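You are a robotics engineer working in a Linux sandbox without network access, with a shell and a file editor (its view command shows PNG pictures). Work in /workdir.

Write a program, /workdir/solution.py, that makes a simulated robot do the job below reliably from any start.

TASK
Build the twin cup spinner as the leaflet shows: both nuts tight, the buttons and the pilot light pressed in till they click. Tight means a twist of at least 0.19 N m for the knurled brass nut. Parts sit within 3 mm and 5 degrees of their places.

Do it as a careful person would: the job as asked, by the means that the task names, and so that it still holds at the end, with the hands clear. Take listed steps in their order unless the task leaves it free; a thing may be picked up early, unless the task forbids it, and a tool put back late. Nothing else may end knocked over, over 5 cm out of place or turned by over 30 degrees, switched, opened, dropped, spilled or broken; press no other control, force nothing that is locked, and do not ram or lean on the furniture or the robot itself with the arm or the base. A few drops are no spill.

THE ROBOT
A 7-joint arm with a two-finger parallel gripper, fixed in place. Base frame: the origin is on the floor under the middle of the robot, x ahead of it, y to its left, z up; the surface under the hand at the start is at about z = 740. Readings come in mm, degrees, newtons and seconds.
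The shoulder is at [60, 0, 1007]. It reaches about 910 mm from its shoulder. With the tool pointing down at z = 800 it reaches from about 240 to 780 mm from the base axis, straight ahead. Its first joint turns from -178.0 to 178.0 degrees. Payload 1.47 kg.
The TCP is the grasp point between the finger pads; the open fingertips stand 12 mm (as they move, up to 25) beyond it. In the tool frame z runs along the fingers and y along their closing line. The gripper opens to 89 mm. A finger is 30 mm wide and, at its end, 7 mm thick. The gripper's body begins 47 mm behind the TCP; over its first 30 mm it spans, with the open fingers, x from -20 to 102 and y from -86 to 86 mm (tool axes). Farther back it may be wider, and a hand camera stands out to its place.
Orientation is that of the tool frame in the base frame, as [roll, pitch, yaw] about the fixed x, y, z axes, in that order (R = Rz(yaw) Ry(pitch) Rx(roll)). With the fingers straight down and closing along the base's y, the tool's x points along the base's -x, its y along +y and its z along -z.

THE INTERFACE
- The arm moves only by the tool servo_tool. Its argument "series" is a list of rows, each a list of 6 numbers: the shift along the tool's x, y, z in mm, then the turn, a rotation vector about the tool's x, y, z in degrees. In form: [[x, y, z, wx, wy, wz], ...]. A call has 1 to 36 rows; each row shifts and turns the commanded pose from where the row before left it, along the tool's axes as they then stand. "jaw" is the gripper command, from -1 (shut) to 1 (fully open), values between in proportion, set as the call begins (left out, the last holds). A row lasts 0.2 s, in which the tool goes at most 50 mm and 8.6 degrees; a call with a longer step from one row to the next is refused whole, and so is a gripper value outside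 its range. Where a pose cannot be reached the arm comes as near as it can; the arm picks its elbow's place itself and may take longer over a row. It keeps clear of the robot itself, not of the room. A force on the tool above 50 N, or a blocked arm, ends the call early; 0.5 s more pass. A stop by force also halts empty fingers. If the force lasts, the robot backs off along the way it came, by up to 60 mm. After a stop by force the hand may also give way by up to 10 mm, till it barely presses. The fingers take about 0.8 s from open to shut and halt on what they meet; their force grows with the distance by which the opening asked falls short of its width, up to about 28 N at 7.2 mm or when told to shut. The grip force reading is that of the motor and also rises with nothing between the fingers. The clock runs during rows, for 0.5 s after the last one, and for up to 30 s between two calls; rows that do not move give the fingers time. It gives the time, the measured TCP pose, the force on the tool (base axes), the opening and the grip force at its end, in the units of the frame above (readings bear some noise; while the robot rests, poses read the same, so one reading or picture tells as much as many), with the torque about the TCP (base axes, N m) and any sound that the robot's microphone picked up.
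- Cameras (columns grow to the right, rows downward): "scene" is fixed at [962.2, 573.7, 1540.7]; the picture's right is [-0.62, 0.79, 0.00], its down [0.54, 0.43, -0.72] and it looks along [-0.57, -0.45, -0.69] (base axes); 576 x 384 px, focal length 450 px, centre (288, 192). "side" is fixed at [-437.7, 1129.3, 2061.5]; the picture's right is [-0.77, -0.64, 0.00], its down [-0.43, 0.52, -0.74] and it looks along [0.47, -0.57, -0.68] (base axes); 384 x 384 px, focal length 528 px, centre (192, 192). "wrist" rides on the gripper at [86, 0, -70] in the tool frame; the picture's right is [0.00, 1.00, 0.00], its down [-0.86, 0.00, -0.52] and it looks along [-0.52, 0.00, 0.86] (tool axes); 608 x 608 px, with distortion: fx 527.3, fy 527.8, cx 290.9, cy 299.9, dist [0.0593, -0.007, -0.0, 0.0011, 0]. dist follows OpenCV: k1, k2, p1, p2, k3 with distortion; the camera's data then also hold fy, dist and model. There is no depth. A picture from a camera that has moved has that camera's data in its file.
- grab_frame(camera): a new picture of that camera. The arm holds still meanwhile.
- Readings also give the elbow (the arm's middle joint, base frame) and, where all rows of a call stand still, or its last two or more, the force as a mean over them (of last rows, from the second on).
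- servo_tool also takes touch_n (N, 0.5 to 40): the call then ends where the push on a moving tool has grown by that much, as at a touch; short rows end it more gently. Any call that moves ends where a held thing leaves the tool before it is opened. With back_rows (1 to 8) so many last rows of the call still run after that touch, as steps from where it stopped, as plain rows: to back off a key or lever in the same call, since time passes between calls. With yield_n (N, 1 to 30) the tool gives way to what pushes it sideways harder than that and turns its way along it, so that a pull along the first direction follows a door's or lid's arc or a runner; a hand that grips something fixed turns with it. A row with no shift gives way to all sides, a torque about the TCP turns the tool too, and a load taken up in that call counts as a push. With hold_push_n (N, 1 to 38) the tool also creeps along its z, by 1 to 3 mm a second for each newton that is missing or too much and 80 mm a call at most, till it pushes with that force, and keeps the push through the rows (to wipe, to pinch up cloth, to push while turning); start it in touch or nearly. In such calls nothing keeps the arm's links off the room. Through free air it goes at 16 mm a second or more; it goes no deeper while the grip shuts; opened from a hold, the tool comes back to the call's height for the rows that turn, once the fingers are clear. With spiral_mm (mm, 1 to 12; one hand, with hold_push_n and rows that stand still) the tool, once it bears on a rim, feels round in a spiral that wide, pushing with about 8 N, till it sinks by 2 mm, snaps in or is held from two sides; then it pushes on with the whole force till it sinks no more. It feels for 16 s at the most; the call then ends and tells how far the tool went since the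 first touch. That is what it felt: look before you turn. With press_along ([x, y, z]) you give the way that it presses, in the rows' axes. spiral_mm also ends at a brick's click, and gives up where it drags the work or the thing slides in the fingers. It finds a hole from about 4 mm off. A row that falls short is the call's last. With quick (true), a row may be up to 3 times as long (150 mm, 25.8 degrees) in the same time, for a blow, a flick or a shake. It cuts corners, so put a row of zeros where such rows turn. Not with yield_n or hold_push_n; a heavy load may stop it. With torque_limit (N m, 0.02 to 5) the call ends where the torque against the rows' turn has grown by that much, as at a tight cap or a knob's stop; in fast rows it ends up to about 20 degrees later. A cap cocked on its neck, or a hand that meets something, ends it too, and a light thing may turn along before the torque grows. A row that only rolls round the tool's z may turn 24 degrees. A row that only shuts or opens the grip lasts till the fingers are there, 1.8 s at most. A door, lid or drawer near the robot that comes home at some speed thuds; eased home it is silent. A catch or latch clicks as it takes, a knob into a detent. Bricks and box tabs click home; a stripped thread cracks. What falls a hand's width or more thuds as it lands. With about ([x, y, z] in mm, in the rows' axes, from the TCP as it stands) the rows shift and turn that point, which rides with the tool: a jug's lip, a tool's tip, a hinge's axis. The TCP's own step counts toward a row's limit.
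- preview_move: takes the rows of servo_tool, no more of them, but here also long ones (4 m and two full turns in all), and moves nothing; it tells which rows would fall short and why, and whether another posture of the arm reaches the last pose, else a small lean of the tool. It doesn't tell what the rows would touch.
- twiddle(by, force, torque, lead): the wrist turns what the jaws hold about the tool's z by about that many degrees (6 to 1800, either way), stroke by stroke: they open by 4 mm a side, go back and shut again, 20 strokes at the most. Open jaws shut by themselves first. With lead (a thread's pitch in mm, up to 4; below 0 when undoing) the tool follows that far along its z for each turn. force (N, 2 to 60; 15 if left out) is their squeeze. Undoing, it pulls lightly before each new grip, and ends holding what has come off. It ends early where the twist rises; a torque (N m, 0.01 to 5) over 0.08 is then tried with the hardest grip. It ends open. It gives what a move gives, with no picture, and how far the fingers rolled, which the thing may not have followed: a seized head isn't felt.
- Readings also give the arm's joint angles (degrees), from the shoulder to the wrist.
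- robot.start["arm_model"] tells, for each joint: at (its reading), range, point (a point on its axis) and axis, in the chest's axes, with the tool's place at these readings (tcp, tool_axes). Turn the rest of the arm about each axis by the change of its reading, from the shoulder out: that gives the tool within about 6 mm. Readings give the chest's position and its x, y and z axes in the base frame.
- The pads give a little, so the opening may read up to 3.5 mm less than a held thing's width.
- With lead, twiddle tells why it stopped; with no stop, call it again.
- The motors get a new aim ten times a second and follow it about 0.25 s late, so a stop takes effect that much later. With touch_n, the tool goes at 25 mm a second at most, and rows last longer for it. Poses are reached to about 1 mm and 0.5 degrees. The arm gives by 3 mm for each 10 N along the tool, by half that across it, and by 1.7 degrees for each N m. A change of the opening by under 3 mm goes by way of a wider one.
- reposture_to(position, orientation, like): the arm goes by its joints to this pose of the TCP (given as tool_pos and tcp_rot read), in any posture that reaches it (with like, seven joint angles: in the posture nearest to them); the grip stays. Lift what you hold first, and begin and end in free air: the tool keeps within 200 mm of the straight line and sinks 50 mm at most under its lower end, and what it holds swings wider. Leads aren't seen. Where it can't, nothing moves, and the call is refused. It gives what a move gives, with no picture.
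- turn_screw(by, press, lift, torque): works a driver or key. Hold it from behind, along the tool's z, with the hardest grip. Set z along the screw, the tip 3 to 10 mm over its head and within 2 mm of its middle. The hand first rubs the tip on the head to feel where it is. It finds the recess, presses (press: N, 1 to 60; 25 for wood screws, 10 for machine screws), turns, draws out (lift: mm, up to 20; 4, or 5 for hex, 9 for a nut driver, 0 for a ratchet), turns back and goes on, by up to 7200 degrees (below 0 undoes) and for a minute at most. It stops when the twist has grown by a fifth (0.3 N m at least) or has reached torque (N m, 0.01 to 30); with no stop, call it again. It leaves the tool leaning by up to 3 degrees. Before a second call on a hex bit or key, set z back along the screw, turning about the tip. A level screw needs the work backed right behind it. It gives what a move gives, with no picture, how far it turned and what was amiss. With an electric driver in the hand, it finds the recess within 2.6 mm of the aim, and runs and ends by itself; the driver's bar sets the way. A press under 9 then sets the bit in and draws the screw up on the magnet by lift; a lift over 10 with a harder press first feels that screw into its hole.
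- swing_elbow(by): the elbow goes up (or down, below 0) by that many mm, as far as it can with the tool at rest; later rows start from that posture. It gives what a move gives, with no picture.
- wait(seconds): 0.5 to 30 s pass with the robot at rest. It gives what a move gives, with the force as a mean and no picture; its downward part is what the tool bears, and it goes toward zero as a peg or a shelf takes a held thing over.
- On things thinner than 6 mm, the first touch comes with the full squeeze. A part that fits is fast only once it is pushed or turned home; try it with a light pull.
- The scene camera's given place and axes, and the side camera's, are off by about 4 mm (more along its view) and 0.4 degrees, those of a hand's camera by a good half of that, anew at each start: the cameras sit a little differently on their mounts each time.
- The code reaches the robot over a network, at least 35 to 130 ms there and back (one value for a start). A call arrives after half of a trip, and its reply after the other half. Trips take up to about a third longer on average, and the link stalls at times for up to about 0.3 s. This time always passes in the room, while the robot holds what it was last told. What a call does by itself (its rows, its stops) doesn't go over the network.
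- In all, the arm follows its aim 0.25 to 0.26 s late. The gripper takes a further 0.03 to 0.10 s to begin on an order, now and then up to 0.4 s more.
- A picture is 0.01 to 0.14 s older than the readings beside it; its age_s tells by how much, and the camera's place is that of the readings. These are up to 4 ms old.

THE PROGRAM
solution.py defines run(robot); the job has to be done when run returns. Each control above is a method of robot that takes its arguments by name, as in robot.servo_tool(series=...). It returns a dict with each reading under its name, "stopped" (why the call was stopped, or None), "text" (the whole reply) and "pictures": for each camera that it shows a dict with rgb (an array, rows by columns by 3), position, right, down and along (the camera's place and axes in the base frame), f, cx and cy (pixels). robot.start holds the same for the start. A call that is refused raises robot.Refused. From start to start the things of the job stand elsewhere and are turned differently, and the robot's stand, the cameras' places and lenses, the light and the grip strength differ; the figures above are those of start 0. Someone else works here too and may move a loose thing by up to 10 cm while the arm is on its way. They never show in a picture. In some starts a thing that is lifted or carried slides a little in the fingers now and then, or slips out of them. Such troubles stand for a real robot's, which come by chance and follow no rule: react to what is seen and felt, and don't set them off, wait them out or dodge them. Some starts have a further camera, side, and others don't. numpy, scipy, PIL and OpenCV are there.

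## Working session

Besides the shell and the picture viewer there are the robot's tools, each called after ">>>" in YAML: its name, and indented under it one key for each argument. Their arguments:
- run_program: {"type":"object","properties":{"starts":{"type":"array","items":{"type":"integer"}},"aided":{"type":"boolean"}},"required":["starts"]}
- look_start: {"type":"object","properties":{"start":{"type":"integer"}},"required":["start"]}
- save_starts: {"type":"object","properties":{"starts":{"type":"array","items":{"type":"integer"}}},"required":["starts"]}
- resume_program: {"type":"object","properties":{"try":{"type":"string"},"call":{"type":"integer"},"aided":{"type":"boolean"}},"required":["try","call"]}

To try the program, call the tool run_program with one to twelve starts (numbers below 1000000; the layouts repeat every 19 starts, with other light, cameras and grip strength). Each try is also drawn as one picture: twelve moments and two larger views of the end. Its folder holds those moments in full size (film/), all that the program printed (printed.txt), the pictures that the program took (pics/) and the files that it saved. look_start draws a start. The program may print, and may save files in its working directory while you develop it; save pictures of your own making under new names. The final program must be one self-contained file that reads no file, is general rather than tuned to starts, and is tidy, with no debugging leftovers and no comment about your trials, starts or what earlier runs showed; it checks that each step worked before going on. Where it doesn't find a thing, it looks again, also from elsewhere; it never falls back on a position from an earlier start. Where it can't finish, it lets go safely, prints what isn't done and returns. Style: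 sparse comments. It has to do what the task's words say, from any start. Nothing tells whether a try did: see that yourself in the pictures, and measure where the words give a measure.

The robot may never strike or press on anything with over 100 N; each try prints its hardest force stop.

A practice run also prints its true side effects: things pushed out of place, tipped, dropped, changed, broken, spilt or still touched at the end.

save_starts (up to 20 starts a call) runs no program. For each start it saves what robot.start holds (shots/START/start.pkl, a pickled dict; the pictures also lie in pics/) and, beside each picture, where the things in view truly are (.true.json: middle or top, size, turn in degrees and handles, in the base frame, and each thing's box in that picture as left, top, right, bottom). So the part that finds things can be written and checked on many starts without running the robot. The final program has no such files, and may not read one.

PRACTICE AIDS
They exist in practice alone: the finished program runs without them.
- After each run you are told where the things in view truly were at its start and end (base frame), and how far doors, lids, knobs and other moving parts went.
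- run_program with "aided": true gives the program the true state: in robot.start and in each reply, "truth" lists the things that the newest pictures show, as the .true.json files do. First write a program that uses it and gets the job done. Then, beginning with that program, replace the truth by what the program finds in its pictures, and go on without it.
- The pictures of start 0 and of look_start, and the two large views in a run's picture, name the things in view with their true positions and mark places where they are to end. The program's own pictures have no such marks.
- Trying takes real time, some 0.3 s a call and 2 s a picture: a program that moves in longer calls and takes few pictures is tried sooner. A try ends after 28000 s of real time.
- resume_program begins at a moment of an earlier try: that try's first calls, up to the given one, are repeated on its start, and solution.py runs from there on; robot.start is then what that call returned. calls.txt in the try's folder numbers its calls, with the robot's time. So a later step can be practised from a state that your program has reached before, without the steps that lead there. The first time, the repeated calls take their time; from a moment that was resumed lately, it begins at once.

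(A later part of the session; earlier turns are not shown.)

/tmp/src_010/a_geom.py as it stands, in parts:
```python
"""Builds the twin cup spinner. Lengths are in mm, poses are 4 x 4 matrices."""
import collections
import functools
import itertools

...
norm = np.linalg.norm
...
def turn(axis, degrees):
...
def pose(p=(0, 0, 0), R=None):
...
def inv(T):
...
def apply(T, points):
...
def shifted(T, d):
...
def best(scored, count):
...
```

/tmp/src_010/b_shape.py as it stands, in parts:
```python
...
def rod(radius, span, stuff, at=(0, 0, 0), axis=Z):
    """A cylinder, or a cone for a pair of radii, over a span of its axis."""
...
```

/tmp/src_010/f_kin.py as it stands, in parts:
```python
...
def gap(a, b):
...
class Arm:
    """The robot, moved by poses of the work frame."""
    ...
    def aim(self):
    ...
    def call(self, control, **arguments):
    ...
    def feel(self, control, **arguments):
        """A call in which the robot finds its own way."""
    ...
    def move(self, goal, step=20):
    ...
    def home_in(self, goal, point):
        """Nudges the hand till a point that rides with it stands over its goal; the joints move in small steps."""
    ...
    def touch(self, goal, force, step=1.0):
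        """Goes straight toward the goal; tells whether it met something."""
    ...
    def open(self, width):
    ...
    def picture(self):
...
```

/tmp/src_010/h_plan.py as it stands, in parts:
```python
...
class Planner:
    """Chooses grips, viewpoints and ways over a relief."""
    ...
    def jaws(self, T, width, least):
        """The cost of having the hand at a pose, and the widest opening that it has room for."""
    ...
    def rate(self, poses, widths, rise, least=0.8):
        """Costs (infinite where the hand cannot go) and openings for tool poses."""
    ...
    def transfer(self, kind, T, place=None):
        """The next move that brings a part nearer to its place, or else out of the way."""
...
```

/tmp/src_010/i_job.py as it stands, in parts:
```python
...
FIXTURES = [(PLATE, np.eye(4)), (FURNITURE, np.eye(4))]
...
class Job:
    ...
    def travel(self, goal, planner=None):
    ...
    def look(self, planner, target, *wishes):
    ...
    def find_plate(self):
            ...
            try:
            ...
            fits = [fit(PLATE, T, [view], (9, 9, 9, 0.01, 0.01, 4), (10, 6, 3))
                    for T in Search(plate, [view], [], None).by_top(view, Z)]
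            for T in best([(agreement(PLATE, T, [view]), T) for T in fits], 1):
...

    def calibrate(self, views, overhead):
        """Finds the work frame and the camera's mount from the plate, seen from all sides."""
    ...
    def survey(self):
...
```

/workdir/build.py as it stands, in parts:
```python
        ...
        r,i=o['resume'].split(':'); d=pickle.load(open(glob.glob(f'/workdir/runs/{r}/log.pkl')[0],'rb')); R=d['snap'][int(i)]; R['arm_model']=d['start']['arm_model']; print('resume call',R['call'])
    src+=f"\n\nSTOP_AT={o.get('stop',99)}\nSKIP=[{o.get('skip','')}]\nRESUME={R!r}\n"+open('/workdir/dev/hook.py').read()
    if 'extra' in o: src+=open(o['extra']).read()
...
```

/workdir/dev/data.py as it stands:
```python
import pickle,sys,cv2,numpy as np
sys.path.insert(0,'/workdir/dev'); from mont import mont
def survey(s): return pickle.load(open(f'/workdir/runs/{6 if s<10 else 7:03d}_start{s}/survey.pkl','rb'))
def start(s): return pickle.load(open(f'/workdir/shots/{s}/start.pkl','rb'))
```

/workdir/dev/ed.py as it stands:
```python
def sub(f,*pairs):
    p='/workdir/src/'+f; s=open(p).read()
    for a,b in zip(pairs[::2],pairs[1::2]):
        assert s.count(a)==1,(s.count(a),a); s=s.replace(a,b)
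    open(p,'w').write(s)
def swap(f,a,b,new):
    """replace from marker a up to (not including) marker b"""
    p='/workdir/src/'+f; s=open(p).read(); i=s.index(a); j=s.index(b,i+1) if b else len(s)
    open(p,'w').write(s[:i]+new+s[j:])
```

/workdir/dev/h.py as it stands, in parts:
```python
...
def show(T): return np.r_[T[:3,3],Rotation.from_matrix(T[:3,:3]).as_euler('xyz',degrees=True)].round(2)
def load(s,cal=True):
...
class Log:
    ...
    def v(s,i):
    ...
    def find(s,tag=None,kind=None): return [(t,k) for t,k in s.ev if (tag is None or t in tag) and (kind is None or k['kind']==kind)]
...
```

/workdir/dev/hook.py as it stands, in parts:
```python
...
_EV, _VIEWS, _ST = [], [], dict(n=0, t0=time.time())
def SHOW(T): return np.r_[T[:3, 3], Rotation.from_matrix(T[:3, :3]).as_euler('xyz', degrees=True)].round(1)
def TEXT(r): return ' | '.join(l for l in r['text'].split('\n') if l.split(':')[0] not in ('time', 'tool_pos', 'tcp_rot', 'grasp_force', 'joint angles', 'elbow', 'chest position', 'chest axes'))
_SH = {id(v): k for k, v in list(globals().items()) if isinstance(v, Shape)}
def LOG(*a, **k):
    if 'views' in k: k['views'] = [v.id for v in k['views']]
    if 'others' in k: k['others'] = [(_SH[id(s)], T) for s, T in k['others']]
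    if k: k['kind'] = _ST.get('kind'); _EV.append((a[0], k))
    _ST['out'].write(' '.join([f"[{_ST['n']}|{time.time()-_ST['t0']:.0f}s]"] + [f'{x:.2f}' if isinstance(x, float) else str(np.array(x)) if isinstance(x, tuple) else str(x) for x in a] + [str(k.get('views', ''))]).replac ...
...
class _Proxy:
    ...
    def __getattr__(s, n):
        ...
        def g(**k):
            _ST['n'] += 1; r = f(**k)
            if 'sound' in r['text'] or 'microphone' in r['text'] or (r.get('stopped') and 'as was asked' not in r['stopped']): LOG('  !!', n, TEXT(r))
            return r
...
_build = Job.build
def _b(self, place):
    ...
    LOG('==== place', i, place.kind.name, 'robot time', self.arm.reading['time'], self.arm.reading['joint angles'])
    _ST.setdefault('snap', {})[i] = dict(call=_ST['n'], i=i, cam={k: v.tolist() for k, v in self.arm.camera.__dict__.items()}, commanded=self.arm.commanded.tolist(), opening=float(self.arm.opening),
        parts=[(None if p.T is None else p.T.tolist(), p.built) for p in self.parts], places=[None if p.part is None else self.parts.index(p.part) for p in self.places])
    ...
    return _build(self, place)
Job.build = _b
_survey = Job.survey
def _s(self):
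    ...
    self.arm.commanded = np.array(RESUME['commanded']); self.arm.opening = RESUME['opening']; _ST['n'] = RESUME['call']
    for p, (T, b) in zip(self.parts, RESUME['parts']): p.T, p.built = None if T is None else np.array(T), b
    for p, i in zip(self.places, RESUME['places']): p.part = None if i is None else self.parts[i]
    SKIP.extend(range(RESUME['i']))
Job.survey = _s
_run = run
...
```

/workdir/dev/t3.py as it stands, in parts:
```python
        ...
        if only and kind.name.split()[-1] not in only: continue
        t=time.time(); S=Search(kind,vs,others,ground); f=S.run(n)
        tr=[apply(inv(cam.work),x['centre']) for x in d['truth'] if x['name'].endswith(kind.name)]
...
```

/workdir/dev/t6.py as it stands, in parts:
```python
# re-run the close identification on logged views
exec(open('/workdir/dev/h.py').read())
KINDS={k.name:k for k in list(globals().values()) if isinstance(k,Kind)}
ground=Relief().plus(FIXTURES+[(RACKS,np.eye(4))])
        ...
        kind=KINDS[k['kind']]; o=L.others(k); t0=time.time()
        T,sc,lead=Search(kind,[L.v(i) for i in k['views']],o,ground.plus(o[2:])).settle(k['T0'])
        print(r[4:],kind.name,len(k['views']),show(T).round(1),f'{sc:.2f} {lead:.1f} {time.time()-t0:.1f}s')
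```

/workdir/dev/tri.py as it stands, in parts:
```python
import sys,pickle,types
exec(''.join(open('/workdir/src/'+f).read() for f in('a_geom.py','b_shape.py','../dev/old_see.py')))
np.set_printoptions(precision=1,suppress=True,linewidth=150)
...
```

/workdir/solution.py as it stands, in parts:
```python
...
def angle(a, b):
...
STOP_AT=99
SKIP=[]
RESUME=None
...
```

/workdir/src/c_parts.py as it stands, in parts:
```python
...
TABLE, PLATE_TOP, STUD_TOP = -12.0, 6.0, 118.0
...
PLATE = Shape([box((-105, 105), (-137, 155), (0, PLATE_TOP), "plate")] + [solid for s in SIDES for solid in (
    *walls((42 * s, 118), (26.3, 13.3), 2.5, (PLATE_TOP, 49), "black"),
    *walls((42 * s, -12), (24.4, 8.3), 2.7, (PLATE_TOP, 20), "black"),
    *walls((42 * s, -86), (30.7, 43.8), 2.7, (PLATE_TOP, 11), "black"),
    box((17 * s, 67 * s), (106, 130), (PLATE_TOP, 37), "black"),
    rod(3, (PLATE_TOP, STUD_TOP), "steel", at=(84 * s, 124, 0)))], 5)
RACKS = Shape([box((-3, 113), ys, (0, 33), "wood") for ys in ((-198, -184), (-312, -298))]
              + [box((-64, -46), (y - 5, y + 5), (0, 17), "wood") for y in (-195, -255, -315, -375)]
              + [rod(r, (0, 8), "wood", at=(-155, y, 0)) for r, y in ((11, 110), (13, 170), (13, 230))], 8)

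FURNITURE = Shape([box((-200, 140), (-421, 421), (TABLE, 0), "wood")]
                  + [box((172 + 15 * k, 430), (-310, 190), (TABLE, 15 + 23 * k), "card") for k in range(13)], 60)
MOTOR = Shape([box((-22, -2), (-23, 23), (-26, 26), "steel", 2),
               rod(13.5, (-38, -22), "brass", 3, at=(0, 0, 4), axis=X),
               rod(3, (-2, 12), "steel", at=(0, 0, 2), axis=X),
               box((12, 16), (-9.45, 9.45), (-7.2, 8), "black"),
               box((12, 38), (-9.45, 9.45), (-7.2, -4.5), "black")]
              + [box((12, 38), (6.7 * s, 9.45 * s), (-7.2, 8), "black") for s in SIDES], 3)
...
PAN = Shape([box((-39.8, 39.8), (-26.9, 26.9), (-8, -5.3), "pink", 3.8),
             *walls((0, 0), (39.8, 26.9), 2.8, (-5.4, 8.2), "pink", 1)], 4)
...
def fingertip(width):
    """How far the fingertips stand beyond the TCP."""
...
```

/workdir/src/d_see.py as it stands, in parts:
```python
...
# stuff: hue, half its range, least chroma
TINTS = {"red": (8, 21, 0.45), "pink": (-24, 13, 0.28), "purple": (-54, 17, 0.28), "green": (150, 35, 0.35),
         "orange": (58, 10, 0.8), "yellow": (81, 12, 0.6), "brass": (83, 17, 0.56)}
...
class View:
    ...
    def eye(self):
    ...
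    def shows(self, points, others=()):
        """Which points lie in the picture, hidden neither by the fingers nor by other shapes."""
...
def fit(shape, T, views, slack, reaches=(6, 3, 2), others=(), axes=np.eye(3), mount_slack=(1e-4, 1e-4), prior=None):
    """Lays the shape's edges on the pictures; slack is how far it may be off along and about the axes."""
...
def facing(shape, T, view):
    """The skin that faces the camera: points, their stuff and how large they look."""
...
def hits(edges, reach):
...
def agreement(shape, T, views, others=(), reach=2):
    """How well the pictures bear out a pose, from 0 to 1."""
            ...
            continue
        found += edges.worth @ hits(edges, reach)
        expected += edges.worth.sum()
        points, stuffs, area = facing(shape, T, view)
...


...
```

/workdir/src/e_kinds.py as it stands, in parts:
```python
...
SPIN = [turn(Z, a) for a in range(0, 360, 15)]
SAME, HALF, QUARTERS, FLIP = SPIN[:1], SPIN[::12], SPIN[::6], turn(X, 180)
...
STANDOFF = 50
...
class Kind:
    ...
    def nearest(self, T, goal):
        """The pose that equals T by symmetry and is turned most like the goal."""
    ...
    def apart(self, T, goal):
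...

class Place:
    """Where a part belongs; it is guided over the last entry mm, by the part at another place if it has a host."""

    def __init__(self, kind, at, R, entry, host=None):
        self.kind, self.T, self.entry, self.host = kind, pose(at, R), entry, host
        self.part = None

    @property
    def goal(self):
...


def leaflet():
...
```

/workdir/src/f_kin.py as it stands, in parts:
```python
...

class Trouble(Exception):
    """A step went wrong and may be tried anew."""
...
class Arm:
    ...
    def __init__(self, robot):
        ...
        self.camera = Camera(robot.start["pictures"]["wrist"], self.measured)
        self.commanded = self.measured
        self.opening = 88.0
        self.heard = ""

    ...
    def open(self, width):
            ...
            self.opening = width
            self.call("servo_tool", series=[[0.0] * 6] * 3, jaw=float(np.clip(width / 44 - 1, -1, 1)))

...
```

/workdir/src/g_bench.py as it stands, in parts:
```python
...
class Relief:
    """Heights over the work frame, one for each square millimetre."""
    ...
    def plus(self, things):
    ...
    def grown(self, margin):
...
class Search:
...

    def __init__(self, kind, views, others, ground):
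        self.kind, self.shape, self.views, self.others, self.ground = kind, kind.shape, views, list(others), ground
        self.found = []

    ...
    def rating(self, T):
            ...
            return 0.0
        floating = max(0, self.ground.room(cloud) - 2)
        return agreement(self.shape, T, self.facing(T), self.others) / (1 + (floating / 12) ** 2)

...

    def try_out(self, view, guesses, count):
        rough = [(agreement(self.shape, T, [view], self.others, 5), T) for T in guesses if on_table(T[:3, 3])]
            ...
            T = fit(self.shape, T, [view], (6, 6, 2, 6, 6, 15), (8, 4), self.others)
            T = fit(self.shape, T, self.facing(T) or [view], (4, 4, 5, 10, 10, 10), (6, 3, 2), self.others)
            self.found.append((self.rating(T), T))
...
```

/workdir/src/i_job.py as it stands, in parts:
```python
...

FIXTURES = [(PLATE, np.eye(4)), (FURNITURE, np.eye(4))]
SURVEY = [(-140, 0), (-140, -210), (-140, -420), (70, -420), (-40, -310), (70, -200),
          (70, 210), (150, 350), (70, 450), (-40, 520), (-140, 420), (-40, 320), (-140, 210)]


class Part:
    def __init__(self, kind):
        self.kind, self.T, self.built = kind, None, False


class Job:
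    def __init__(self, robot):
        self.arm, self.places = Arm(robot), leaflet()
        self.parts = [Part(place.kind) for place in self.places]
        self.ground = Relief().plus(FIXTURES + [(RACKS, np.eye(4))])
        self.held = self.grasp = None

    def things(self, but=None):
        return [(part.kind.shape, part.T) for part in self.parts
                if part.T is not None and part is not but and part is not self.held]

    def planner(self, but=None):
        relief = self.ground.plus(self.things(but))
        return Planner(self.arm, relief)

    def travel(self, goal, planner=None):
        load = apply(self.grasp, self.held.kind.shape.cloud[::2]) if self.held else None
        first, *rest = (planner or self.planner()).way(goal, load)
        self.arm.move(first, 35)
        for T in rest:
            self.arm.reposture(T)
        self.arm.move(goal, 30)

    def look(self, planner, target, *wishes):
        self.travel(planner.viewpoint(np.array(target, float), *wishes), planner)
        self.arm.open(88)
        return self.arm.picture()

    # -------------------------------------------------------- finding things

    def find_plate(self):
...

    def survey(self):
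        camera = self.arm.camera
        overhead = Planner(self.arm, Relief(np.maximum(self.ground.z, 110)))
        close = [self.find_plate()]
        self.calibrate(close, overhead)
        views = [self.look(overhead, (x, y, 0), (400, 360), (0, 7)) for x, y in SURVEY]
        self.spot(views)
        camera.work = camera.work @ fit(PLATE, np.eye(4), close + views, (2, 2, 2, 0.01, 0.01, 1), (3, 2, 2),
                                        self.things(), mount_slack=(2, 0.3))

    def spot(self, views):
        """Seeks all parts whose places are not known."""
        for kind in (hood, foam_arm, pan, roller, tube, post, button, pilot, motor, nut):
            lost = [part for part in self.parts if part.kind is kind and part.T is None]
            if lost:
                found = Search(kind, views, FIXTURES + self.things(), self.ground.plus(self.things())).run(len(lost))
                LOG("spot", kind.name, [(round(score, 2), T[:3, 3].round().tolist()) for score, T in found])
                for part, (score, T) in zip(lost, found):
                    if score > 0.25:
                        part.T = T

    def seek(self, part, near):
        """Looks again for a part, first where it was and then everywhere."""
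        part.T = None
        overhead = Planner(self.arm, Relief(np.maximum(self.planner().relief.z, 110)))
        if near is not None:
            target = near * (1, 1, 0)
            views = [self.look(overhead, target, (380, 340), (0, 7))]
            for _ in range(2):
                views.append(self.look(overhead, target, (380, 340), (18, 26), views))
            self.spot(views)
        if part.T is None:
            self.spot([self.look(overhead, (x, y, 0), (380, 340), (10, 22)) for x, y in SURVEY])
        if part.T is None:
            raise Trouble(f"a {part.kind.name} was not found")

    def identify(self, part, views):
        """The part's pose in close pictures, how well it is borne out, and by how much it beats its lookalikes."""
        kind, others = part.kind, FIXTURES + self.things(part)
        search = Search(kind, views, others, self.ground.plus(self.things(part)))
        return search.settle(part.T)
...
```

View /tmp/m.png

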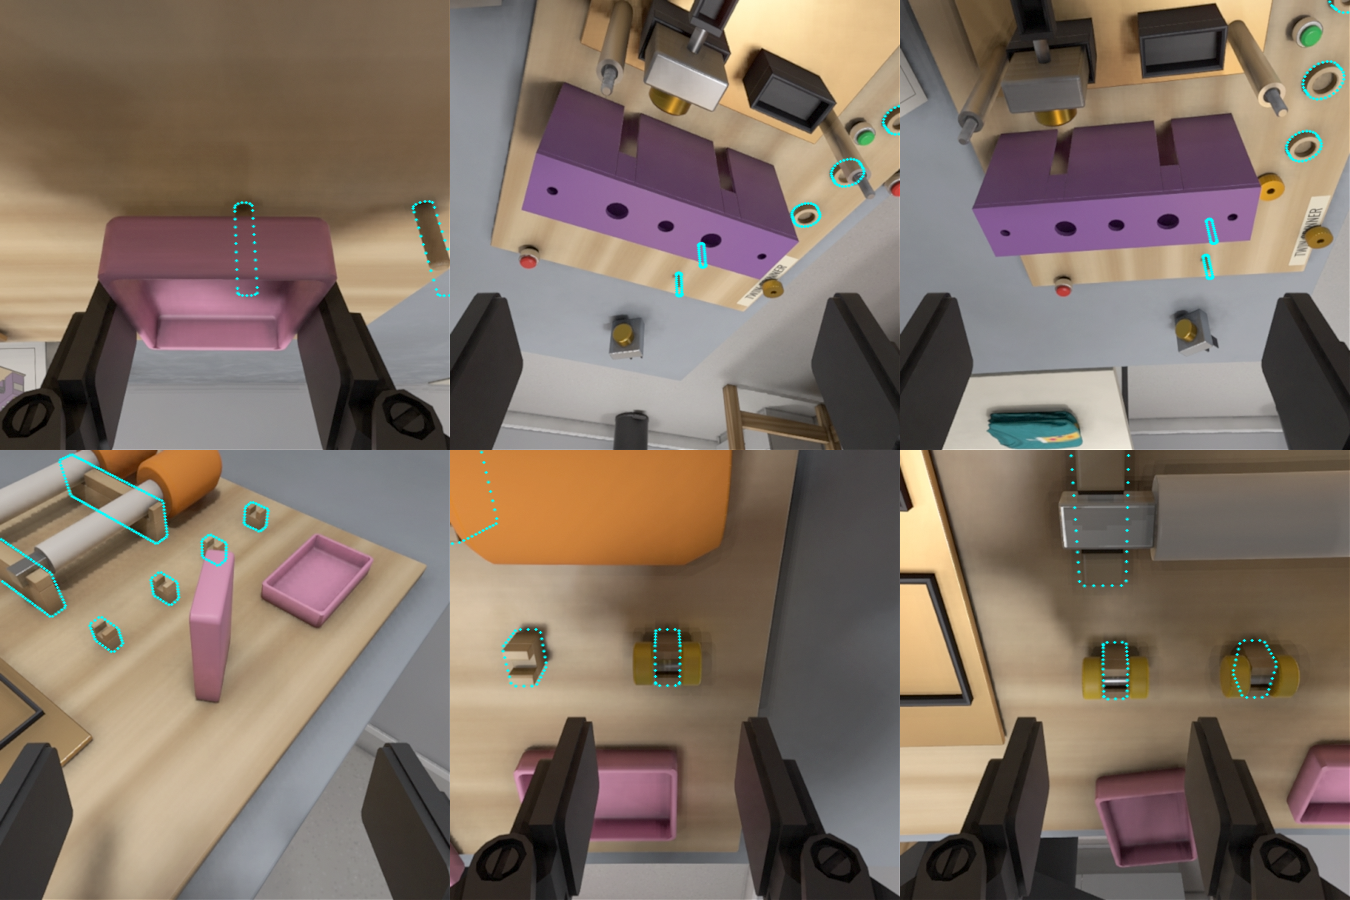

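```bash
cd /workdir && cat > /tmp/e.py <<'EOF'
exec(open('/workdir/dev/ed.py').read())
sub('c_parts.py','''for r, y in ((11, 110), (13, 170), (13, 230))], 8)''','''for r, y in ((11, 110), (13, 170), (13, 230))]
              + [rod(3, (0, 22), "wood", at=(-80, y, 0)) for y in (320, 380)], 8)''')
sub('d_see.py','"red": (8, 21, 0.45), "pink": (-24, 13, 0.28), "purple": (-54, 17, 0.28), "green": (150, 35, 0.35)','"red": (8, 21, 0.5), "pink": (-18, 19, 0.28), "purple": (-47, 24, 0.28), "green": (145, 38, 0.35)')
sub('g_bench.py','''        floating = max(0, self.ground.room(cloud) - 2)
        return agreement(self.shape, T, self.facing(T), self.others) / (1 + (floating / 12) ** 2)''','''        floating, views = max(0, self.ground.room(cloud) - 2), self.facing(T)
        return agreement(self.shape, T, views, self.others) / (1 + (floating / 12) ** 2) * (1 if views[1:] else 0.75)''')
sub('e_kinds.py','''        self.part = None

''','''        self.part, self.tries = None, 0

    def holds(self, T):
        """Whether a part at T sits here; a fastener may still stand proud."""
        proud = np.clip(T[2, 3] - self.T[2, 3], 0, PROUD.get(self.kind, 0))
        distance, twist = self.kind.apart(shifted(T, -proud * Z), self.T)
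        return distance < 2.6 and twist < (10 if self.kind in PROUD else 4.5)

''','''

class Place:''','''
# How far a fastener stands over its seat before it is tightened or pressed.
PROUD = {nut: 6.0, button: 1.2, pilot: 1.2}


class Place:''')
swap('i_job.py','FIXTURES = ','    def travel(','''FIXTURES = [(PLATE, np.eye(4)), (FURNITURE, np.eye(4))]
SURVEY = [(-140, 0), (-140, -210), (-140, -420), (70, -420), (-40, -310), (70, -200),
          (70, 210), (150, 350), (70, 450), (-40, 520), (-140, 420), (-40, 320), (-140, 210)]
OUTSKIRTS = [(-140, 600), (170, 560), (230, 250), (120, 60), (0, -60), (220, -420), (-40, -540)]


class Part:
    """T is None while the part is lost; near is where it was last."""

    def __init__(self, kind):
        self.kind, self.T, self.near = kind, None, None

    def lose(self):
        self.T, self.near = None, self.T[:3, 3]


class Job:
    def __init__(self, robot):
        self.arm, self.places = Arm(robot), leaflet()
        self.parts = [Part(place.kind) for place in self.places]
        self.ground = Relief().plus(FIXTURES + [(RACKS, np.eye(4))])
        self.held = self.grasp = None
        self.mirages = []

    @property
    def loose(self):
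        built = [place.part for place in self.places]
        return [part for part in self.parts if part not in built and part is not self.held]

    @property
    def undone(self):
        return [place for place in self.places if place.part is None]

    def things(self, *but):
        return [(part.kind.shape, part.T) for part in self.parts
                if part.T is not None and part not in but and part is not self.held]

    def planner(self, *but):
        return Planner(self.arm, self.ground.plus(self.things(*but)))

    def overhead(self):
        """A planner that also keeps clear of parts not yet found."""
        return Planner(self.arm, Relief(np.maximum(self.ground.plus(self.things()).z, 110)))

''')
swap('i_job.py','    def survey(',None,'''    def survey(self):
        camera, overhead = self.arm.camera, self.overhead()
        views = [self.find_plate()]
        self.calibrate(views, overhead)
        views += [self.look(overhead, (x, y, 0), (400, 360), (0, 7)) for x, y in SURVEY]
        self.spot(views, 0.3)
        camera.work = camera.work @ fit(PLATE, np.eye(4), views, (2, 2, 2, 0.01, 0.01, 1), (3, 2, 2),
                                        self.things(), mount_slack=(2, 0.3))
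        if any(part.T is None for part in self.parts):
            self.spot(views + self.sweep(), 0.22)

    def sweep(self):
        overhead = self.overhead()
        return [self.look(overhead, (x, y, 0), (340, 380), (10, 22)) for x, y in SURVEY + OUTSKIRTS]

    def search(self, kind, views, *but):
        return Search(kind, views, FIXTURES + self.things(*but), self.ground.plus(self.things(*but)))

    def spot(self, views, least):
        """Seeks the loose parts that are lost, or that these pictures no longer show where they were."""
        for part in self.loose:
            if part.T is not None:
                search = self.search(part.kind, views, part)
                if search.exposed(part.T) and search.rating(search.refined(part.T)) < 0.2:
                    part.lose()
        for kind in (hood, foam_arm, pan, button, pilot, post, tube, motor, roller, nut):
            lost = [part for part in self.loose if part.kind is kind and part.T is None]
            found = self.search(kind, views).run(len(lost)) if lost else []
            LOG("spot", kind.name, [(round(score, 2), T[:3, 3].round().tolist()) for score, T in found], skip=not lost)
            found = [(score * 0.7 ** sum(other is kind and norm(at - T[:3, 3]) < 15 for other, at in self.mirages), T)
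                     for score, T in found]
            for part, T in zip(lost, best([row for row in found if row[0] > least], len(lost))):
                part.T = T

    def seek(self, part):
        """Looks again for a lost part, first around where it was and then everywhere."""
        overhead, views = self.overhead(), []
        if part.near is not None:
            for slants in ((0, 7), (18, 26), (18, 26), (18, 26)):
                views.append(self.look(overhead, part.near * (1, 1, 0), (380, 340), slants, views))
            self.spot(views, 0.36)
        if part.T is None:
            self.spot(views + self.sweep(), 0.18)
        if part.T is None:
            raise Trouble(f"a {part.kind.name} was not found")

    def inspect(self, part):
        """Finds the part's exact pose in close pictures, which it returns."""
        kind = part.kind
        for least in (0.38, 0.33, 0.28):
            if part.T is None:
                self.seek(part)
            planner, target = self.planner(), part.T[:3, 3]
            distances = 175 + 1.3 * kind.shape.radius + np.array([0, 45, 100])
            views = [self.look(planner, target, distances + 30, (10, 24), (), kind.shape.radius)]
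            while len(views) < 5:
                views.append(self.look(planner, target, distances, (38, 52), views, kind.shape.radius))
                T, score, lead = self.search(kind, views, part).settle(part.T)
                LOG("inspect", kind.name, SHOW(T), score, lead, views=views, T=T, T0=part.T, others=self.things(part), kind=kind.name)
                if score < 0.6 * least or (lead > 8 and score > least):
                    break
            if score > least:
                part.T = T
                return views
            self.mirages.append((kind, target))
            part.lose()
        raise Trouble(f"a {kind.name} could not be made out")

    def seated(self, part, place, views):
        shape, others = part.kind.shape, FIXTURES + self.things(part)
        T = fit(shape, place.goal, views, (2, 2, 1, 1.5, 1.5, 3), (8, 4, 2), others)
        LOG("placed", part.kind.name, (T - place.T)[:3, 3], part.kind.apart(T, place.T), agreement(shape, T, views, others, 3),
            views=views, T=T, others=self.things(part), kind=part.kind.name)
        if agreement(shape, T, views, others, 3) < 0.4 or not place.holds(T):
            return False
        part.T = T
        return True

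    def audit(self):
        """Looks over the parts that only lie in their places, and marks those that have left them as undone."""
        overhead, views = self.overhead(), []
        lying = [place for place in self.places if place.part and place.kind in (post, roller, pan, foam_arm)]
        for slants in ((40, 52), (40, 52), (40, 52), (10, 24)) if lying else ():
            views.append(self.look(overhead, (0, -30, 35), (300, 350), slants, views))
        for place in lying:
            if self.search(place.kind, views, place.part).exposed(place.T) and not self.seated(place.part, place, views):
                place.part = None

    # -------------------------------------------------------- handling

    def take(self, part, move, views):
        arm, shape, others = self.arm, part.kind.shape, FIXTURES + self.things(part)
        arm.open(move.opening)
        self.travel(part.T @ move.grip.T @ pose(-STANDOFF * Z))
        view = arm.picture()
        T = fit(shape, part.T, [view] + views, (1, 1, 1, 0.2, 0.2, 2), (5, 2), others)
        LOG("pregrasp", SHOW(inv(part.T) @ T), agreement(shape, T, [view], others, 4), views=[view], T=T, kind=part.kind.name)
        if agreement(shape, T, [view], others, 4) < 0.2 and view.shows(apply(T, shape.edge), others).mean() > 0.3:
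            raise Trouble(f"the {part.kind.name} has moved")
        part.T, goal = T, T @ move.grip.T
        if arm.touch(goal, 6, 5) and gap(arm.tool, goal)[0] > 1.5:
            raise Trouble(f"the fingers met something beside the {part.kind.name}")
        arm.open(0)
        LOG("closed", arm.width, move.grip.width, SHOW(inv(goal) @ arm.tool), arm.reading["ft_force"])
        if not -4.5 < arm.width - move.grip.width < 2:
            arm.open(max(move.opening, arm.width + 6))
            raise Trouble(f"the fingers missed the {part.kind.name}")
        self.held, self.grasp = part, shifted(inv(move.grip.T), (inv(arm.tool) @ goal)[:3, 3] * (1, 0, 1))
        if arm.touch(shifted(arm.aim, 26 * Z), 18, 5):
            raise Trouble(f"the {part.kind.name} is caught")
        self.check_grasp()

    def check_grasp(self):
        view, kind = self.arm.picture(), self.held.kind
        grasp, score = in_fingers(kind.shape, self.grasp, view)
        LOG("inhand", SHOW(grasp @ inv(self.grasp))[3:], (grasp - self.grasp)[:3, 3], score, self.arm.width,
            views=[view], T=view.tool @ grasp, T0=view.tool @ self.grasp, kind=kind.name)
        if self.arm.width < 4 or score < 0.2:
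            raise Trouble(f"the {kind.name} is not in the fingers as it was")
        self.grasp = grasp

    def bring(self, target, entry):
        """Carries the part to just over its target; returns the tool pose that sets it there."""
        arm, kind = self.arm, self.held.kind
        self.travel(shifted(target @ inv(self.grasp), (entry + 18) * Z))
        self.check_grasp()
        tool = target @ inv(self.grasp)
        if arm.touch(shifted(tool, (entry + 3) * Z), 6, 4):
            raise Trouble(f"the {kind.name} met something on its way")
        foot = np.r_[target[:2, 3], apply(target, kind.shape.cloud)[:, 2].min()]
        arm.home_in(shifted(tool, (entry + 3) * Z), apply(inv(tool), foot))
        return tool

    def lower(self, tool):
        """Lowers the part till it bears on something; returns how far it is over its seat."""
        arm = self.arm
        if arm.tool[2, 3] - tool[2, 3] < 35 or not arm.touch(shifted(tool, 22 * Z), 5, 2.5):
            arm.touch(shifted(tool, -5 * Z), 6)
        LOG("lower", (arm.tool - tool)[:3, 3], arm.reading["ft_force"], arm.reading["stopped"] is not None)
        return arm.tool[2, 3] - tool[2, 3]

    def let_go(self):
        arm, part = self.arm, self.held
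        opening = self.planner().jaws(arm.tool, arm.width, -1.5)[1] or arm.width + 6
        part.T, self.held = arm.tool @ self.grasp, None
        arm.open(opening)
        arm.move(arm.aim @ pose(-STANDOFF * Z), 10)

    def set_down(self, target):
        self.lower(self.bring(target, 2))
        self.let_go()

    def insert(self, target, place):
        arm, kind = self.arm, place.kind
        allowed = 2.2 + PROUD.get(kind, 0)
        for spiral in (2, 3, 4):
            tool = self.bring(target, place.entry)
            if self.lower(tool) > allowed:
                arm.feel("servo_tool", series=STILL * 10, hold_push_n=6, spiral_mm=spiral, press_along=(-arm.tool[2, :3]).tolist())
                LOG("spiral", (arm.tool - tool)[:3, 3], TEXT(arm.reading))
            if arm.tool[2, 3] - tool[2, 3] <= allowed:
                return self.let_go()
            arm.touch(shifted(arm.aim, (tool[2, 3] + place.entry + 10 - arm.aim[2, 3]) * Z), 18, 4)
        raise Trouble(f"the {kind.name} did not go in")

    def over(self, place, height, opening):
        """Brings the hand upright over a fastener; returns the tool pose that has the fingertips at this height."""
        arm, planner = self.arm, self.planner()
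        tools = np.array([pose(np.r_[place.goal[:2, 3], height + fingertip(opening)], S @ FLIP) for S in SPIN])
        costs = planner.rate(tools + pose(20 * Z) - np.eye(4), np.full(len(tools), opening), STANDOFF)[0]
        tool = tools[np.argmin(costs + [gap(T, arm.tool)[1] / 20 for T in tools])]
        arm.open(opening)
        self.travel(shifted(tool, 35 * Z), planner)
        arm.move(shifted(tool, 12 * Z))
        arm.home_in(shifted(tool, 12 * Z), np.zeros(3))
        return tool

    def tighten(self, part, place):
        arm = self.arm
        tool = self.over(place, part.T[2, 3] - 2, 36)
        arm.touch(tool, 6, 3)
        arm.open(0)
        tight = False
        if abs(arm.width - 24) < 3:
            arm.feel("servo_tool", series=STILL * 5, hold_push_n=6)
            LOG("nut", (arm.tool - tool)[:3, 3], part.T[2, 3] - place.T[2, 3])
            for _ in range(5):
                tight = "torque asked for" in (arm.feel("twiddle", by=1800, torque=0.3, lead=1) or "")
                LOG("twiddle", (arm.tool - tool)[:3, 3], TEXT(arm.reading))
                if arm.reading["stopped"]:
                    break
        part.T = shifted(place.T, max(0, part.T[2, 3] - place.T[2, 3] + arm.tool[2, 3] - tool[2, 3]) * Z)
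        arm.open(38)
        arm.move(shifted(arm.aim, STANDOFF * Z), 10)
        return tight and part.T[2, 3] - place.T[2, 3] < 2.5

    def press(self, part, place):
        """Presses on the cap with shut fingers till it clicks."""
        arm = self.arm
        tool = self.over(place, place.T[2, 3] + 10, 0)
        for force in (16, 24, 34):
            if "snap" not in arm.heard:
                arm.touch(shifted(tool, -14 * Z), force)
                LOG("press", force, (arm.tool - tool)[:3, 3], TEXT(arm.reading))
                arm.move(shifted(tool, 6 * Z), 5)
        arm.move(shifted(tool, STANDOFF * Z), 10)
        part.T = place.goal
        return "snap" in arm.heard

    # -------------------------------------------------------- the steps

    def neighbours(self, part, place):
        return best([(other.kind.shape.radius - min(gap(other.T, part.T)[0], gap(other.T, place.T)[0]), other)
                     for other in self.loose if other is not part and other.T is not None], 4)

    def clear_away(self, part):
        views = self.inspect(part)
        part.T, move = self.planner(part).transfer(part.kind, part.T)
        if move is None:
            raise Trouble(f"a {part.kind.name} is in the way")
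        self.take(part, move, views)
        self.set_down(move.target)

    def fetch(self, part, place, views):
        """Makes one move toward having the part in its place; tells whether it is there now."""
        kind, neighbours = part.kind, self.neighbours(part, place)
        for other in neighbours:
            if Relief().plus([(other.kind.shape, other.T)]).grown(2).room(apply(place.goal, kind.shape.cloud)) < 0:
                return self.clear_away(other)
        part.T, move = self.planner(part).transfer(kind, part.T, place)
        if move is None:
            for other in neighbours:
                if self.planner(part, other).transfer(kind, part.T, place)[1]:
                    return self.clear_away(other)
            raise Trouble(f"there is no way to take the {kind.name}")
        LOG("plan", move.final, SHOW(part.T @ move.grip.T), SHOW(move.target @ move.grip.T), move.grip.width, move.opening)
        self.take(part, move, views)
        if move.final:
            self.insert(move.target, place)
        else:
            self.set_down(move.target)
        return move.final

    def build(self, place):
        part = min((part for part in self.loose if part.kind is place.kind),
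                   key=lambda part: 1e4 if part.T is None else gap(part.T, place.T)[0])
        if place.tries == 1:
            self.arm.heard = ""
        views = self.inspect(part)
        done = place.holds(part.T)
        if not done and self.fetch(part, place, views):
            done = place.kind in PROUD or self.seated(part, place, [self.arm.picture()])
        if done and place.kind is nut:
            done = self.tighten(part, place)
        elif done and place.kind in PROUD and "snap" not in self.arm.heard:
            done = self.press(part, place)
        place.part = part if done else None

    def free_hand(self):
        """Puts back what the fingers still hold and draws them away; returns a part that has fallen from them."""
        arm, part = self.arm, self.held
        arm.call("wait", seconds=1)
        if part and arm.width > 4:
            with contextlib.suppress(Trouble):
                self.travel(shifted(part.T @ inv(self.grasp), 30 * Z))
            if arm.width > 4:
                arm.touch(shifted(arm.aim, (TABLE - arm.aim[2, 3]) * Z), 5, 2)
                return self.let_go()
        if part:
            part.T, self.held = arm.tool @ self.grasp, None
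            part.lose()
        if arm.tool[2, 3] < 170:
            arm.touch(arm.aim @ pose(-STANDOFF * Z), 15, 5)
        return part

    def recover(self):
        for _ in range(3):
            with contextlib.suppress(Trouble):
                fallen = self.free_hand()
                if fallen:
                    self.seek(fallen)
                    self.audit()
                return

    def work(self):
        self.survey()
        while self.undone:
            place = self.undone[0]
            place.tries += 1
            if place.tries > 10:
                raise Trouble(f"the {place.kind.name} could not be built in")
            try:
                self.build(place)
                if not self.undone:
                    self.audit()
            except Trouble as trouble:
                print(f"Trying again: {trouble}")
                LOG("TROUBLE", trouble)
                self.recover()


def run(robot):
    job = Job(robot)
    try:
        job.work()
    except Trouble as trouble:
        print(f"Giving up: {trouble}")
        job.recover()
    if job.undone:
        print("Not done:", ", ".join(place.kind.name for place in job.undone))
    else:
        print("The spinner is built.")
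''')
sub('a_geom.py','import collections\n','import collections\nimport contextlib\n')
sub('f_kin.py','''class Trouble(''','''STILL = [[0.0] * 6]


class Trouble(''','series=[[0.0] * 6] * 3','series=STILL * 3',
'''        self.commanded = self.measured
        return stopped
''','''        self.commanded = self.measured
        return stopped
''')
sub('g_bench.py','''    def try_out(''','''    def exposed(self, T):
        """Whether a part at T would show well in two of the pictures."""
        return sum(view.shows(apply(T, self.shape.edge[::5]), self.others).mean() > 0.4 for view in self.views) > 1

    def try_out(''')
s=open('/workdir/src/g_bench.py').read()
s+='''def in_fingers(shape, grasp, view):
    """How a part sits in the fingers, where it may have slid, and how well the picture bears that out."""
    tool = view.tool
    firm = fit(shape, tool @ grasp, [view], (1, 0.3, 1, 0.5, 2, 0.5), (12, 6, 3), axes=tool[:3, :3])
    slides = [tool @ pose((x, 0, z + 15), turn(Y, pitch)) @ pose(-15 * Z) @ grasp
              for x in range(-12, 13, 4) for z in range(-8, 13, 4) for pitch in (-20, -8, 0, 8, 20)]
    slides = [fit(shape, T, [view], (4, 0.3, 4, 0.5, 8, 0.5), (18, 10, 5, 3), axes=tool[:3, :3])
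              for T in [firm] + best([(agreement(shape, T, [view], reach=10), T) for T in slides], 6)]
    score, T = max(((agreement(shape, T, [view], reach=3), T) for T in slides), key=lambda row: row[0])
    as_it_was = agreement(shape, firm, [view], reach=3)
    return (inv(tool) @ T, score) if score > 1.12 * as_it_was + 0.02 else (inv(tool) @ firm, as_it_was)


'''
open('/workdir/src/g_bench.py','w').write(s)
EOF
python3 /tmp/e.py; cat > dev/t7.py <<'EOF'
# in-hand fits on logged views, also from slid guesses
exec(open('/workdir/dev/h.py').read())
KINDS={k.name:k for k in list(globals().values()) if isinstance(k,Kind)}
rng=np.random.default_rng(0); res={}
for r in sys.argv[1:]:
    L=Log(r)
    for t,k in L.find(('inhand',)):
        sh=KINDS[k['kind']].shape; v=L.v(k['views'][0]); g=inv(v.tool)@k['T0']
        if r[:3]=='010' and sh is MOTOR: g=g@pose((-2,0,0))
        if r[:3]=='010' and sh is PAN: continue
        t0=time.time(); a,sc=in_fingers(sh,g,v); t0=time.time()-t0
        d=rng.uniform(-1,1,3)*(7,7,12); b,sc2=in_fingers(sh,pose((d[0],0,d[1]+15),turn(Y,d[2]))@pose(-15*Z)@a,v)
        res.setdefault(k['kind'],[]).append((sc,*gap(a,g),*gap(a,b),t0))
for k,a in res.items(): a=np.array(a); print(k,len(a),'score',a[:,0].min().round(2),'moved',a[:,1:3].max(0),'refound',np.median(a[:,3:5],0),np.sort(a[:,3])[-3:],np.sort(a[:,4])[-3:],'t',a[:,5].mean().round(1))
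EOF
export OMP_NUM_THREADS=1 OPENBLAS_NUM_THREADS=1; (python3 dev/t7.py 010_start0 010_start12 > /tmp/o1 2>&1 & python3 dev/t7.py 010_start9 > /tmp/o2 2>&1; wait); cat /tmp/o1 /tmp/o2
```

```text
motor 7 score 0.52 moved [2.76 1.98] refound [0.3  0.13] [0.33 0.71 2.29] [0.9  1.82 5.75] t 1.1
spacer tube 4 score 0.72 moved [0.56 0.39] refound [0.61 0.2 ] [0.56 0.66 3.56] [0.17 0.23 1.49] t 0.6
hood 2 score 0.66 moved [0.23 0.33] refound [0.04 0.04] [0.03 0.05] [0.02 0.05] t 2.4
nut 4 score 0.64 moved [0.39 0.27] refound [0.81 0.88] [0.64 0.98 2.03] [0.67 1.08 2.42] t 0.7
pilot light 2 score 0.53 moved [0.31 1.09] refound [1.35 0.91] [0.79 1.91] [0.12 1.69] t 0.8
button 4 score 0.56 moved [0.45 2.97] refound [0.52 2.41] [0.21 0.82 2.52] [ 1.23  3.58 11.18] t 0.8
roller post 2 score 0.79 moved [0.45 1.03] refound [0.57 0.3 ] [0.18 0.97] [0.14 0.46] t 0.9
motor 2 score 0.7 moved [2.45 1.19] refound [0.15 0.41] [0.08 0.21] [0.29 0.53] t 1.3
spacer tube 4 score 0.8 moved [0.38 0.36] refound [0.28 0.08] [0.25 0.32 0.37] [0.06 0.1  0.11] t 0.6
hood 2 score 0.67 moved [0.35 0.12] refound [0.02 0.02] [0.01 0.03] [0.01 0.04] t 2.4
nut 4 score 0.63 moved [0.34 0.12] refound [0.16 0.26] [0.13 0.18 0.88] [0.24 0.29 1.04] t 0.7
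pilot light 4 score 0.49 moved [0.31 0.99] refound [1.71 1.39] [1.59 1.82 1.84] [0.6  2.18 2.19] t 0.8
button 6 score 0.57 moved [1.96 7.37] refound [0.51 0.57] [0.64 0.79 0.98] [0.76 2.45 6.27] t 0.8
roller post 4 score 0.69 moved [0.73 1.01] refound [0.11 0.11] [0.05 0.17 0.31] [0.05 0.17 0.35] t 0.8
roller 8 score 0.57 moved [0.48 0.24] refound [0.72 7.61] [1.27 1.29 2.02] [10.92 13.76 14.52] t 0.7
```

```bash
cd /workdir && cat > /tmp/e.py <<'EOF'
exec(open('/workdir/dev/ed.py').read())
sub('g_bench.py','def in_fingers(shape, grasp, view):','def in_fingers(kind, grasp, view):','''    tool = view.tool
    firm''','''    shape, tool = kind.shape, view.tool
    firm''','''    return (inv(tool) @ T, score) if score > 1.12 * as_it_was + 0.02 else (inv(tool) @ firm, as_it_was)
''','''    if score > (0.95 if gap(firm, tool @ grasp)[0] > 1.3 else 1.25) * as_it_was:
        return inv(tool) @ kind.nearest(T, firm), score
    return inv(tool) @ firm, as_it_was
''')
sub('i_job.py','in_fingers(kind.shape,','in_fingers(kind,')
s=open('/workdir/dev/hook.py').read()
s=s.replace('''def LOG(*a, **k):
''','''def LOG(*a, **k):
    if k.pop('skip', 0): return
''').replace("k['kind'] = _ST.get('kind');","k.setdefault('kind', _ST.get('kind'));")
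i=s.index("    _ST.setdefault('snap'"); j=s.index("Job.build = _b")
s=s[:i]+'''    _ST.setdefault('snap', {}).setdefault(i + 100 * (place.tries - 1), dict(call=_ST['n'], i=i, cam={k: v.tolist() for k, v in self.arm.camera.__dict__.items()}, commanded=self.arm.commanded.tolist(), opening=float(self.arm.opening),
        parts=[None if p.T is None else p.T.tolist() for p in self.parts], places=[self.parts.index(p.part) if p.part in self.parts else None for p in self.places]))
    if i >= STOP_AT: raise SystemExit
    if i in SKIP: place.part = Part(place.kind); place.part.T = place.T; return
    return _build(self, place)
'''+s[j:]
s=s.replace("for p, (T, b) in zip(self.parts, RESUME['parts']): p.T, p.built = None if T is None else np.array(T), b","for p, T in zip(self.parts, RESUME['parts']): p.T = None if T is None else np.array(T)").replace("    SKIP.extend(range(RESUME['i']))\n","")
s=s.replace("if 'sound' in r['text'] or 'microphone' in r['text'] or","if 'heard' in r['text'] or")
open('/workdir/dev/hook.py','w').write(s)
EOF
python3 /tmp/e.py; sed -i 's/in_fingers(sh,/in_fingers(KINDS[k["kind"]],/g' dev/t7.py; export OMP_NUM_THREADS=1 OPENBLAS_NUM_THREADS=1; cat > dev/t8.py <<'EOF'
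# survey detection on logged runs
exec(open('/workdir/dev/h.py').read())
import types
def LOG(*a,**k):
    global t
    if a[0]=='spot' and not k['skip']: print(' ',a[1].split()[-1],' '.join(f'{s:.2f}'[1:]+'@%d,%d,%d'%tuple(p) for s,p in a[2]),f'{time.time()-t:.0f}s',flush=True); t=time.time()
for r in sys.argv[1:]:
    L=Log(r); job=Job(types.SimpleNamespace(start=start(0))); job.arm.camera=L.cam
    n=L.ev[0][1]['views'][0]; t=time.time(); print(r); job.spot([L.v(i) for i in range(n-21,n)],.3)
EOF
(python3 dev/t7.py 010_start0 010_start9 > /tmp/o1 2>&1 & python3 dev/t8.py 010_start0 010_start12 > /tmp/o2 2>&1; wait); cat /tmp/o1 /tmp/o2
```

```text
motor 6 score 0.52 moved [2.71 1.54] refound [0.2  0.09] [0.3  0.44 2.54] [0.11 0.27 5.68] t 1.1
spacer tube 8 score 0.72 moved [0.56 0.39] refound [0.39 0.14] [0.56 3.56 5.47] [0.17 1.49 1.75] t 0.6
hood 4 score 0.66 moved [0.35 0.33] refound [0.04 0.04] [0.03 0.05 0.05] [0.02 0.05 0.06] t 2.2
nut 8 score 0.63 moved [0.39 0.27] refound [0.47 0.47] [0.79 0.98 2.03] [0.67 0.81 2.42] t 0.6
pilot light 6 score 0.49 moved [0.31 1.09] refound [0.67 0.18] [0.79 1.72 1.91] [0.2  1.69 3.08] t 0.7
button 10 score 0.56 moved [0.55 2.97] refound [0.73 1.22] [1.   1.23 2.52] [ 5.8   7.03 11.18] t 0.7
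roller post 6 score 0.69 moved [0.73 1.03] refound [0.13 0.12] [0.18 0.32 4.11] [0.14 0.21 8.88] t 0.8
roller 8 score 0.57 moved [0.48 0.24] refound [0.68 8.31] [1.15 1.4  2.08] [ 8.76 10.11 10.97] t 0.7
010_start0
  hood .71@58,448,46 5s
  arm .70@15,-286,29 .66@95,-286,30 3s
  pan .68@-164,-396,7 .65@-190,-232,8 1s
  button .75@-35,330,11 .75@8,307,11 2s
  light .68@-195,205,11 1s
  post .69@-160,-50,23 .68@-160,20,23 .36@111,499,114 4s
  tube .63@108,689,-7 .49@-80,380,73 .42@-58,148,7 10s
  motor .48@-152,468,14 .45@-185,385,25 .08@-49,-299,24 7s
  roller .56@-55,-375,14 .55@-55,-315,14 .36@-54,-255,17 .21@-53,-195,23 .18@157,257,5 27s
  nut .72@157,256,-5 .55@-148,259,7 2s
010_start12
  hood .76@20,239,48 9s
  arm .72@15,-285,30 .55@94,-285,33 2s
  pan .69@-170,-208,8 .68@-163,-391,7 1s
  button .74@-155,-93,11 .72@-195,97,11 2s
  light .77@-176,263,11 1s
  post .74@-160,-50,23 .63@-160,20,23 .26@-186,343,23 4s
  tube .47@-189,359,4 .45@-98,97,5 .38@-59,-132,14 9s
  motor .69@-132,358,26 .62@-86,455,13 9s
  roller .61@-55,-375,14 .60@-55,-255,14 .59@-55,-315,14 .37@-56,-195,18 .25@167,317,5 20s
  nut .83@5,404,7 .73@167,317,-6 2s
```

```bash
cd /workdir && cat > /tmp/e.py <<'EOF'
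exec(open('/workdir/dev/ed.py').read())
sub('d_see.py','''        found += edges.worth @ hits(edges, reach)
''','''        parallel = (edges.normal @ edges.normal.T) ** 40 @ edges.worth
        found += np.average(hits(edges, reach), weights=edges.worth / np.sqrt(parallel)) * edges.worth.sum()
''')
sub('g_bench.py','''    def __init__(self, kind, views, others, ground):
        self.kind, self.shape, self.views, self.others, self.ground = kind, kind.shape, views, list(others), ground
''','''    def __init__(self, kind, views, others):
        self.kind, self.shape, self.views, self.others = kind, kind.shape, views, others
        self.ground = Relief().plus(others)
        self.support = self.ground.plus([(RACKS, np.eye(4))])
''','max(0, self.ground.room(cloud) - 2)','max(0, self.support.room(cloud) - 2)','(4, 4, 5, 10, 10, 10), (6, 3, 2)','(4, 4, 5, 10, 10, 10), (9, 5, 3, 2)')
sub('i_job.py','FIXTURES + self.things(*but), self.ground.plus(self.things(*but)))','FIXTURES + self.things(*but))','Search(plate, [view], [], None)','Search(plate, [view], [])')
EOF
python3 /tmp/e.py; sed -i 's/,o,ground.plus(o\[2:\]))/,o)/' dev/t6.py;  sed -i 's/others,ground)/list(others))/' dev/t3.py; export OMP_NUM_THREADS=1 OPENBLAS_NUM_THREADS=1; (python3 dev/t7.py 010_start0 010_start9 > /tmp/o1 2>&1 & python3 dev/t8.py 010_start0 010_start12 > /tmp/o2 2>&1; wait); cat /tmp/o1 /tmp/o2
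```

```text
motor 6 score 0.48 moved [2.71 1.54] refound [0.2  0.09] [0.3  0.44 2.54] [0.11 0.27 5.68] t 1.4
spacer tube 8 score 0.67 moved [0.56 0.39] refound [0.43 0.16] [0.56 1.01 3.56] [0.19 0.33 1.49] t 0.7
hood 4 score 0.61 moved [0.35 0.33] refound [0.04 0.04] [0.03 0.05 0.06] [0.02 0.06 0.06] t 2.6
nut 8 score 0.63 moved [0.39 0.27] refound [0.25 0.25] [0.63 0.98 2.03] [0.67 0.67 2.42] t 0.8
pilot light 6 score 0.48 moved [0.31 1.09] refound [0.61 0.27] [0.79 1.72 1.91] [0.34 1.69 3.08] t 0.9
button 10 score 0.56 moved [0.55 2.97] refound [0.78 0.88] [1.   1.23 2.52] [ 5.8   7.03 11.18] t 0.9
roller post 6 score 0.68 moved [0.73 1.03] refound [0.13 0.12] [0.18 0.32 4.11] [0.14 0.21 8.88] t 1.0
roller 8 score 0.48 moved [0.48 0.24] refound [0.77 8.31] [1.1  1.59 2.08] [ 8.76 10.11 10.97] t 0.8
010_start0
  hood .72@58,448,46 8s
  arm .66@15,-286,29 .60@95,-286,30 3s
  pan .65@-164,-396,7 .63@-190,-232,8 2s
  button .75@-35,330,11 .74@8,307,11 3s
  light .67@-195,205,11 1s
  post .68@-160,-50,23 .67@-160,20,23 .31@111,499,114 4s
  tube .83@-80,320,47 .81@-80,380,47 .23@-183,-425,61 6s
  motor .54@-185,385,26 .52@-152,468,14 .07@-51,-231,35 9s
  roller .57@-55,-195,14 .55@-55,-255,14 .54@-55,-375,14 .53@-55,-315,13 .14@-145,259,15 7s
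  nut .71@157,256,-5 .54@-148,260,7 3s
010_start12
  hood .77@20,239,48 14s
  arm .68@15,-285,30 .62@95,-285,29 3s
  pan .67@-170,-208,7 .66@-163,-391,7 2s
  button .73@-155,-93,11 .71@-195,97,11 2s
  light .76@-176,263,11 1s
  post .72@-160,-50,23 .63@-160,20,23 .27@-186,343,23 5s
  tube .84@-80,380,47 .83@-80,320,47 .20@-171,287,46 6s
  motor .66@-132,358,26 .63@-86,455,13 .09@-54,-357,22 15s
  roller .60@-55,-255,14 .59@-55,-375,13 .58@-55,-195,14 .57@-55,-315,14 .27@167,318,4 7s
  nut .83@5,404,7 .73@167,317,-6 2s
```

```bash
cd /workdir && python3 build.py dev && (python3 -m pyflakes solution.py 2>&1 | head); rm -f dev/cal/parts*.pkl; cat > dev/t5.py <<'EOF'
exec(open('/workdir/dev/h.py').read())
import types
def LOG(*a,**k):
    if a[0]=='spot':
        n=sum(p.kind.name==a[1] for p in job.parts)
        if len(a[2])<n or a[2][n-1][0]<.42 or (len(a[2])>n and a[2][n][0]>a[2][n-1][0]-.12): print('  WEAK',a[1].split()[-1],' '.join(f'{s:.2f}'[1:]+'@%d,%d,%d'%tuple(p) for s,p in a[2]))
def SHOW(T): return show(T)
for s in map(int,sys.argv[1:]):
    cam,vs,d=load(s); job=Job(types.SimpleNamespace(start=start(s))); job.arm.camera=cam
    f=f'/workdir/dev/cal/parts{s}.pkl'; t=time.time(); print(s)
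    if os.path.exists(f):
        for p,T in zip(job.parts,pickle.load(open(f,'rb'))): p.T=T
    else: job.spot(vs,.25); pickle.dump([p.T for p in job.parts],open(f,'wb'))
    for place,part in zip(job.places,job.parts):
        if part.T is None: print('missing',part.kind.name)
        else:
            if part.kind in(pan,post,hood,nut) and part.T[2,2]<-.5: part.T=part.T@pose(R=FLIP)
            for n in range(4):
                t=time.time(); T,m=job.planner(part).transfer(part.kind,part.T,place)
                if n or not m or not m.final or m.grip.cost>50 or m.opening-m.grip.width<7: print(' ',part.kind.name,T[:3,3].round(),round(angle(T[:3,2],Z)),m and (m.final,m.grip.width,int(m.opening),m.grip.cost,'lean',round(angle((T@m.grip.T)[:3,2],-Z)),round(angle((m.target@m.grip.T)[:3,2],-Z))),round(time.time()-t),flush=True)
                if not m or m.final: break
                part.T=m.target
        part.T=place.T; place.part=part
EOF
export OMP_NUM_THREADS=1 OPENBLAS_NUM_THREADS=1; nohup python3 dev/t5.py $(seq 0 18) > /tmp/t5.txt 2>&1 &
```

```text
1743 lines
python3.13: No module named pyflakes
```

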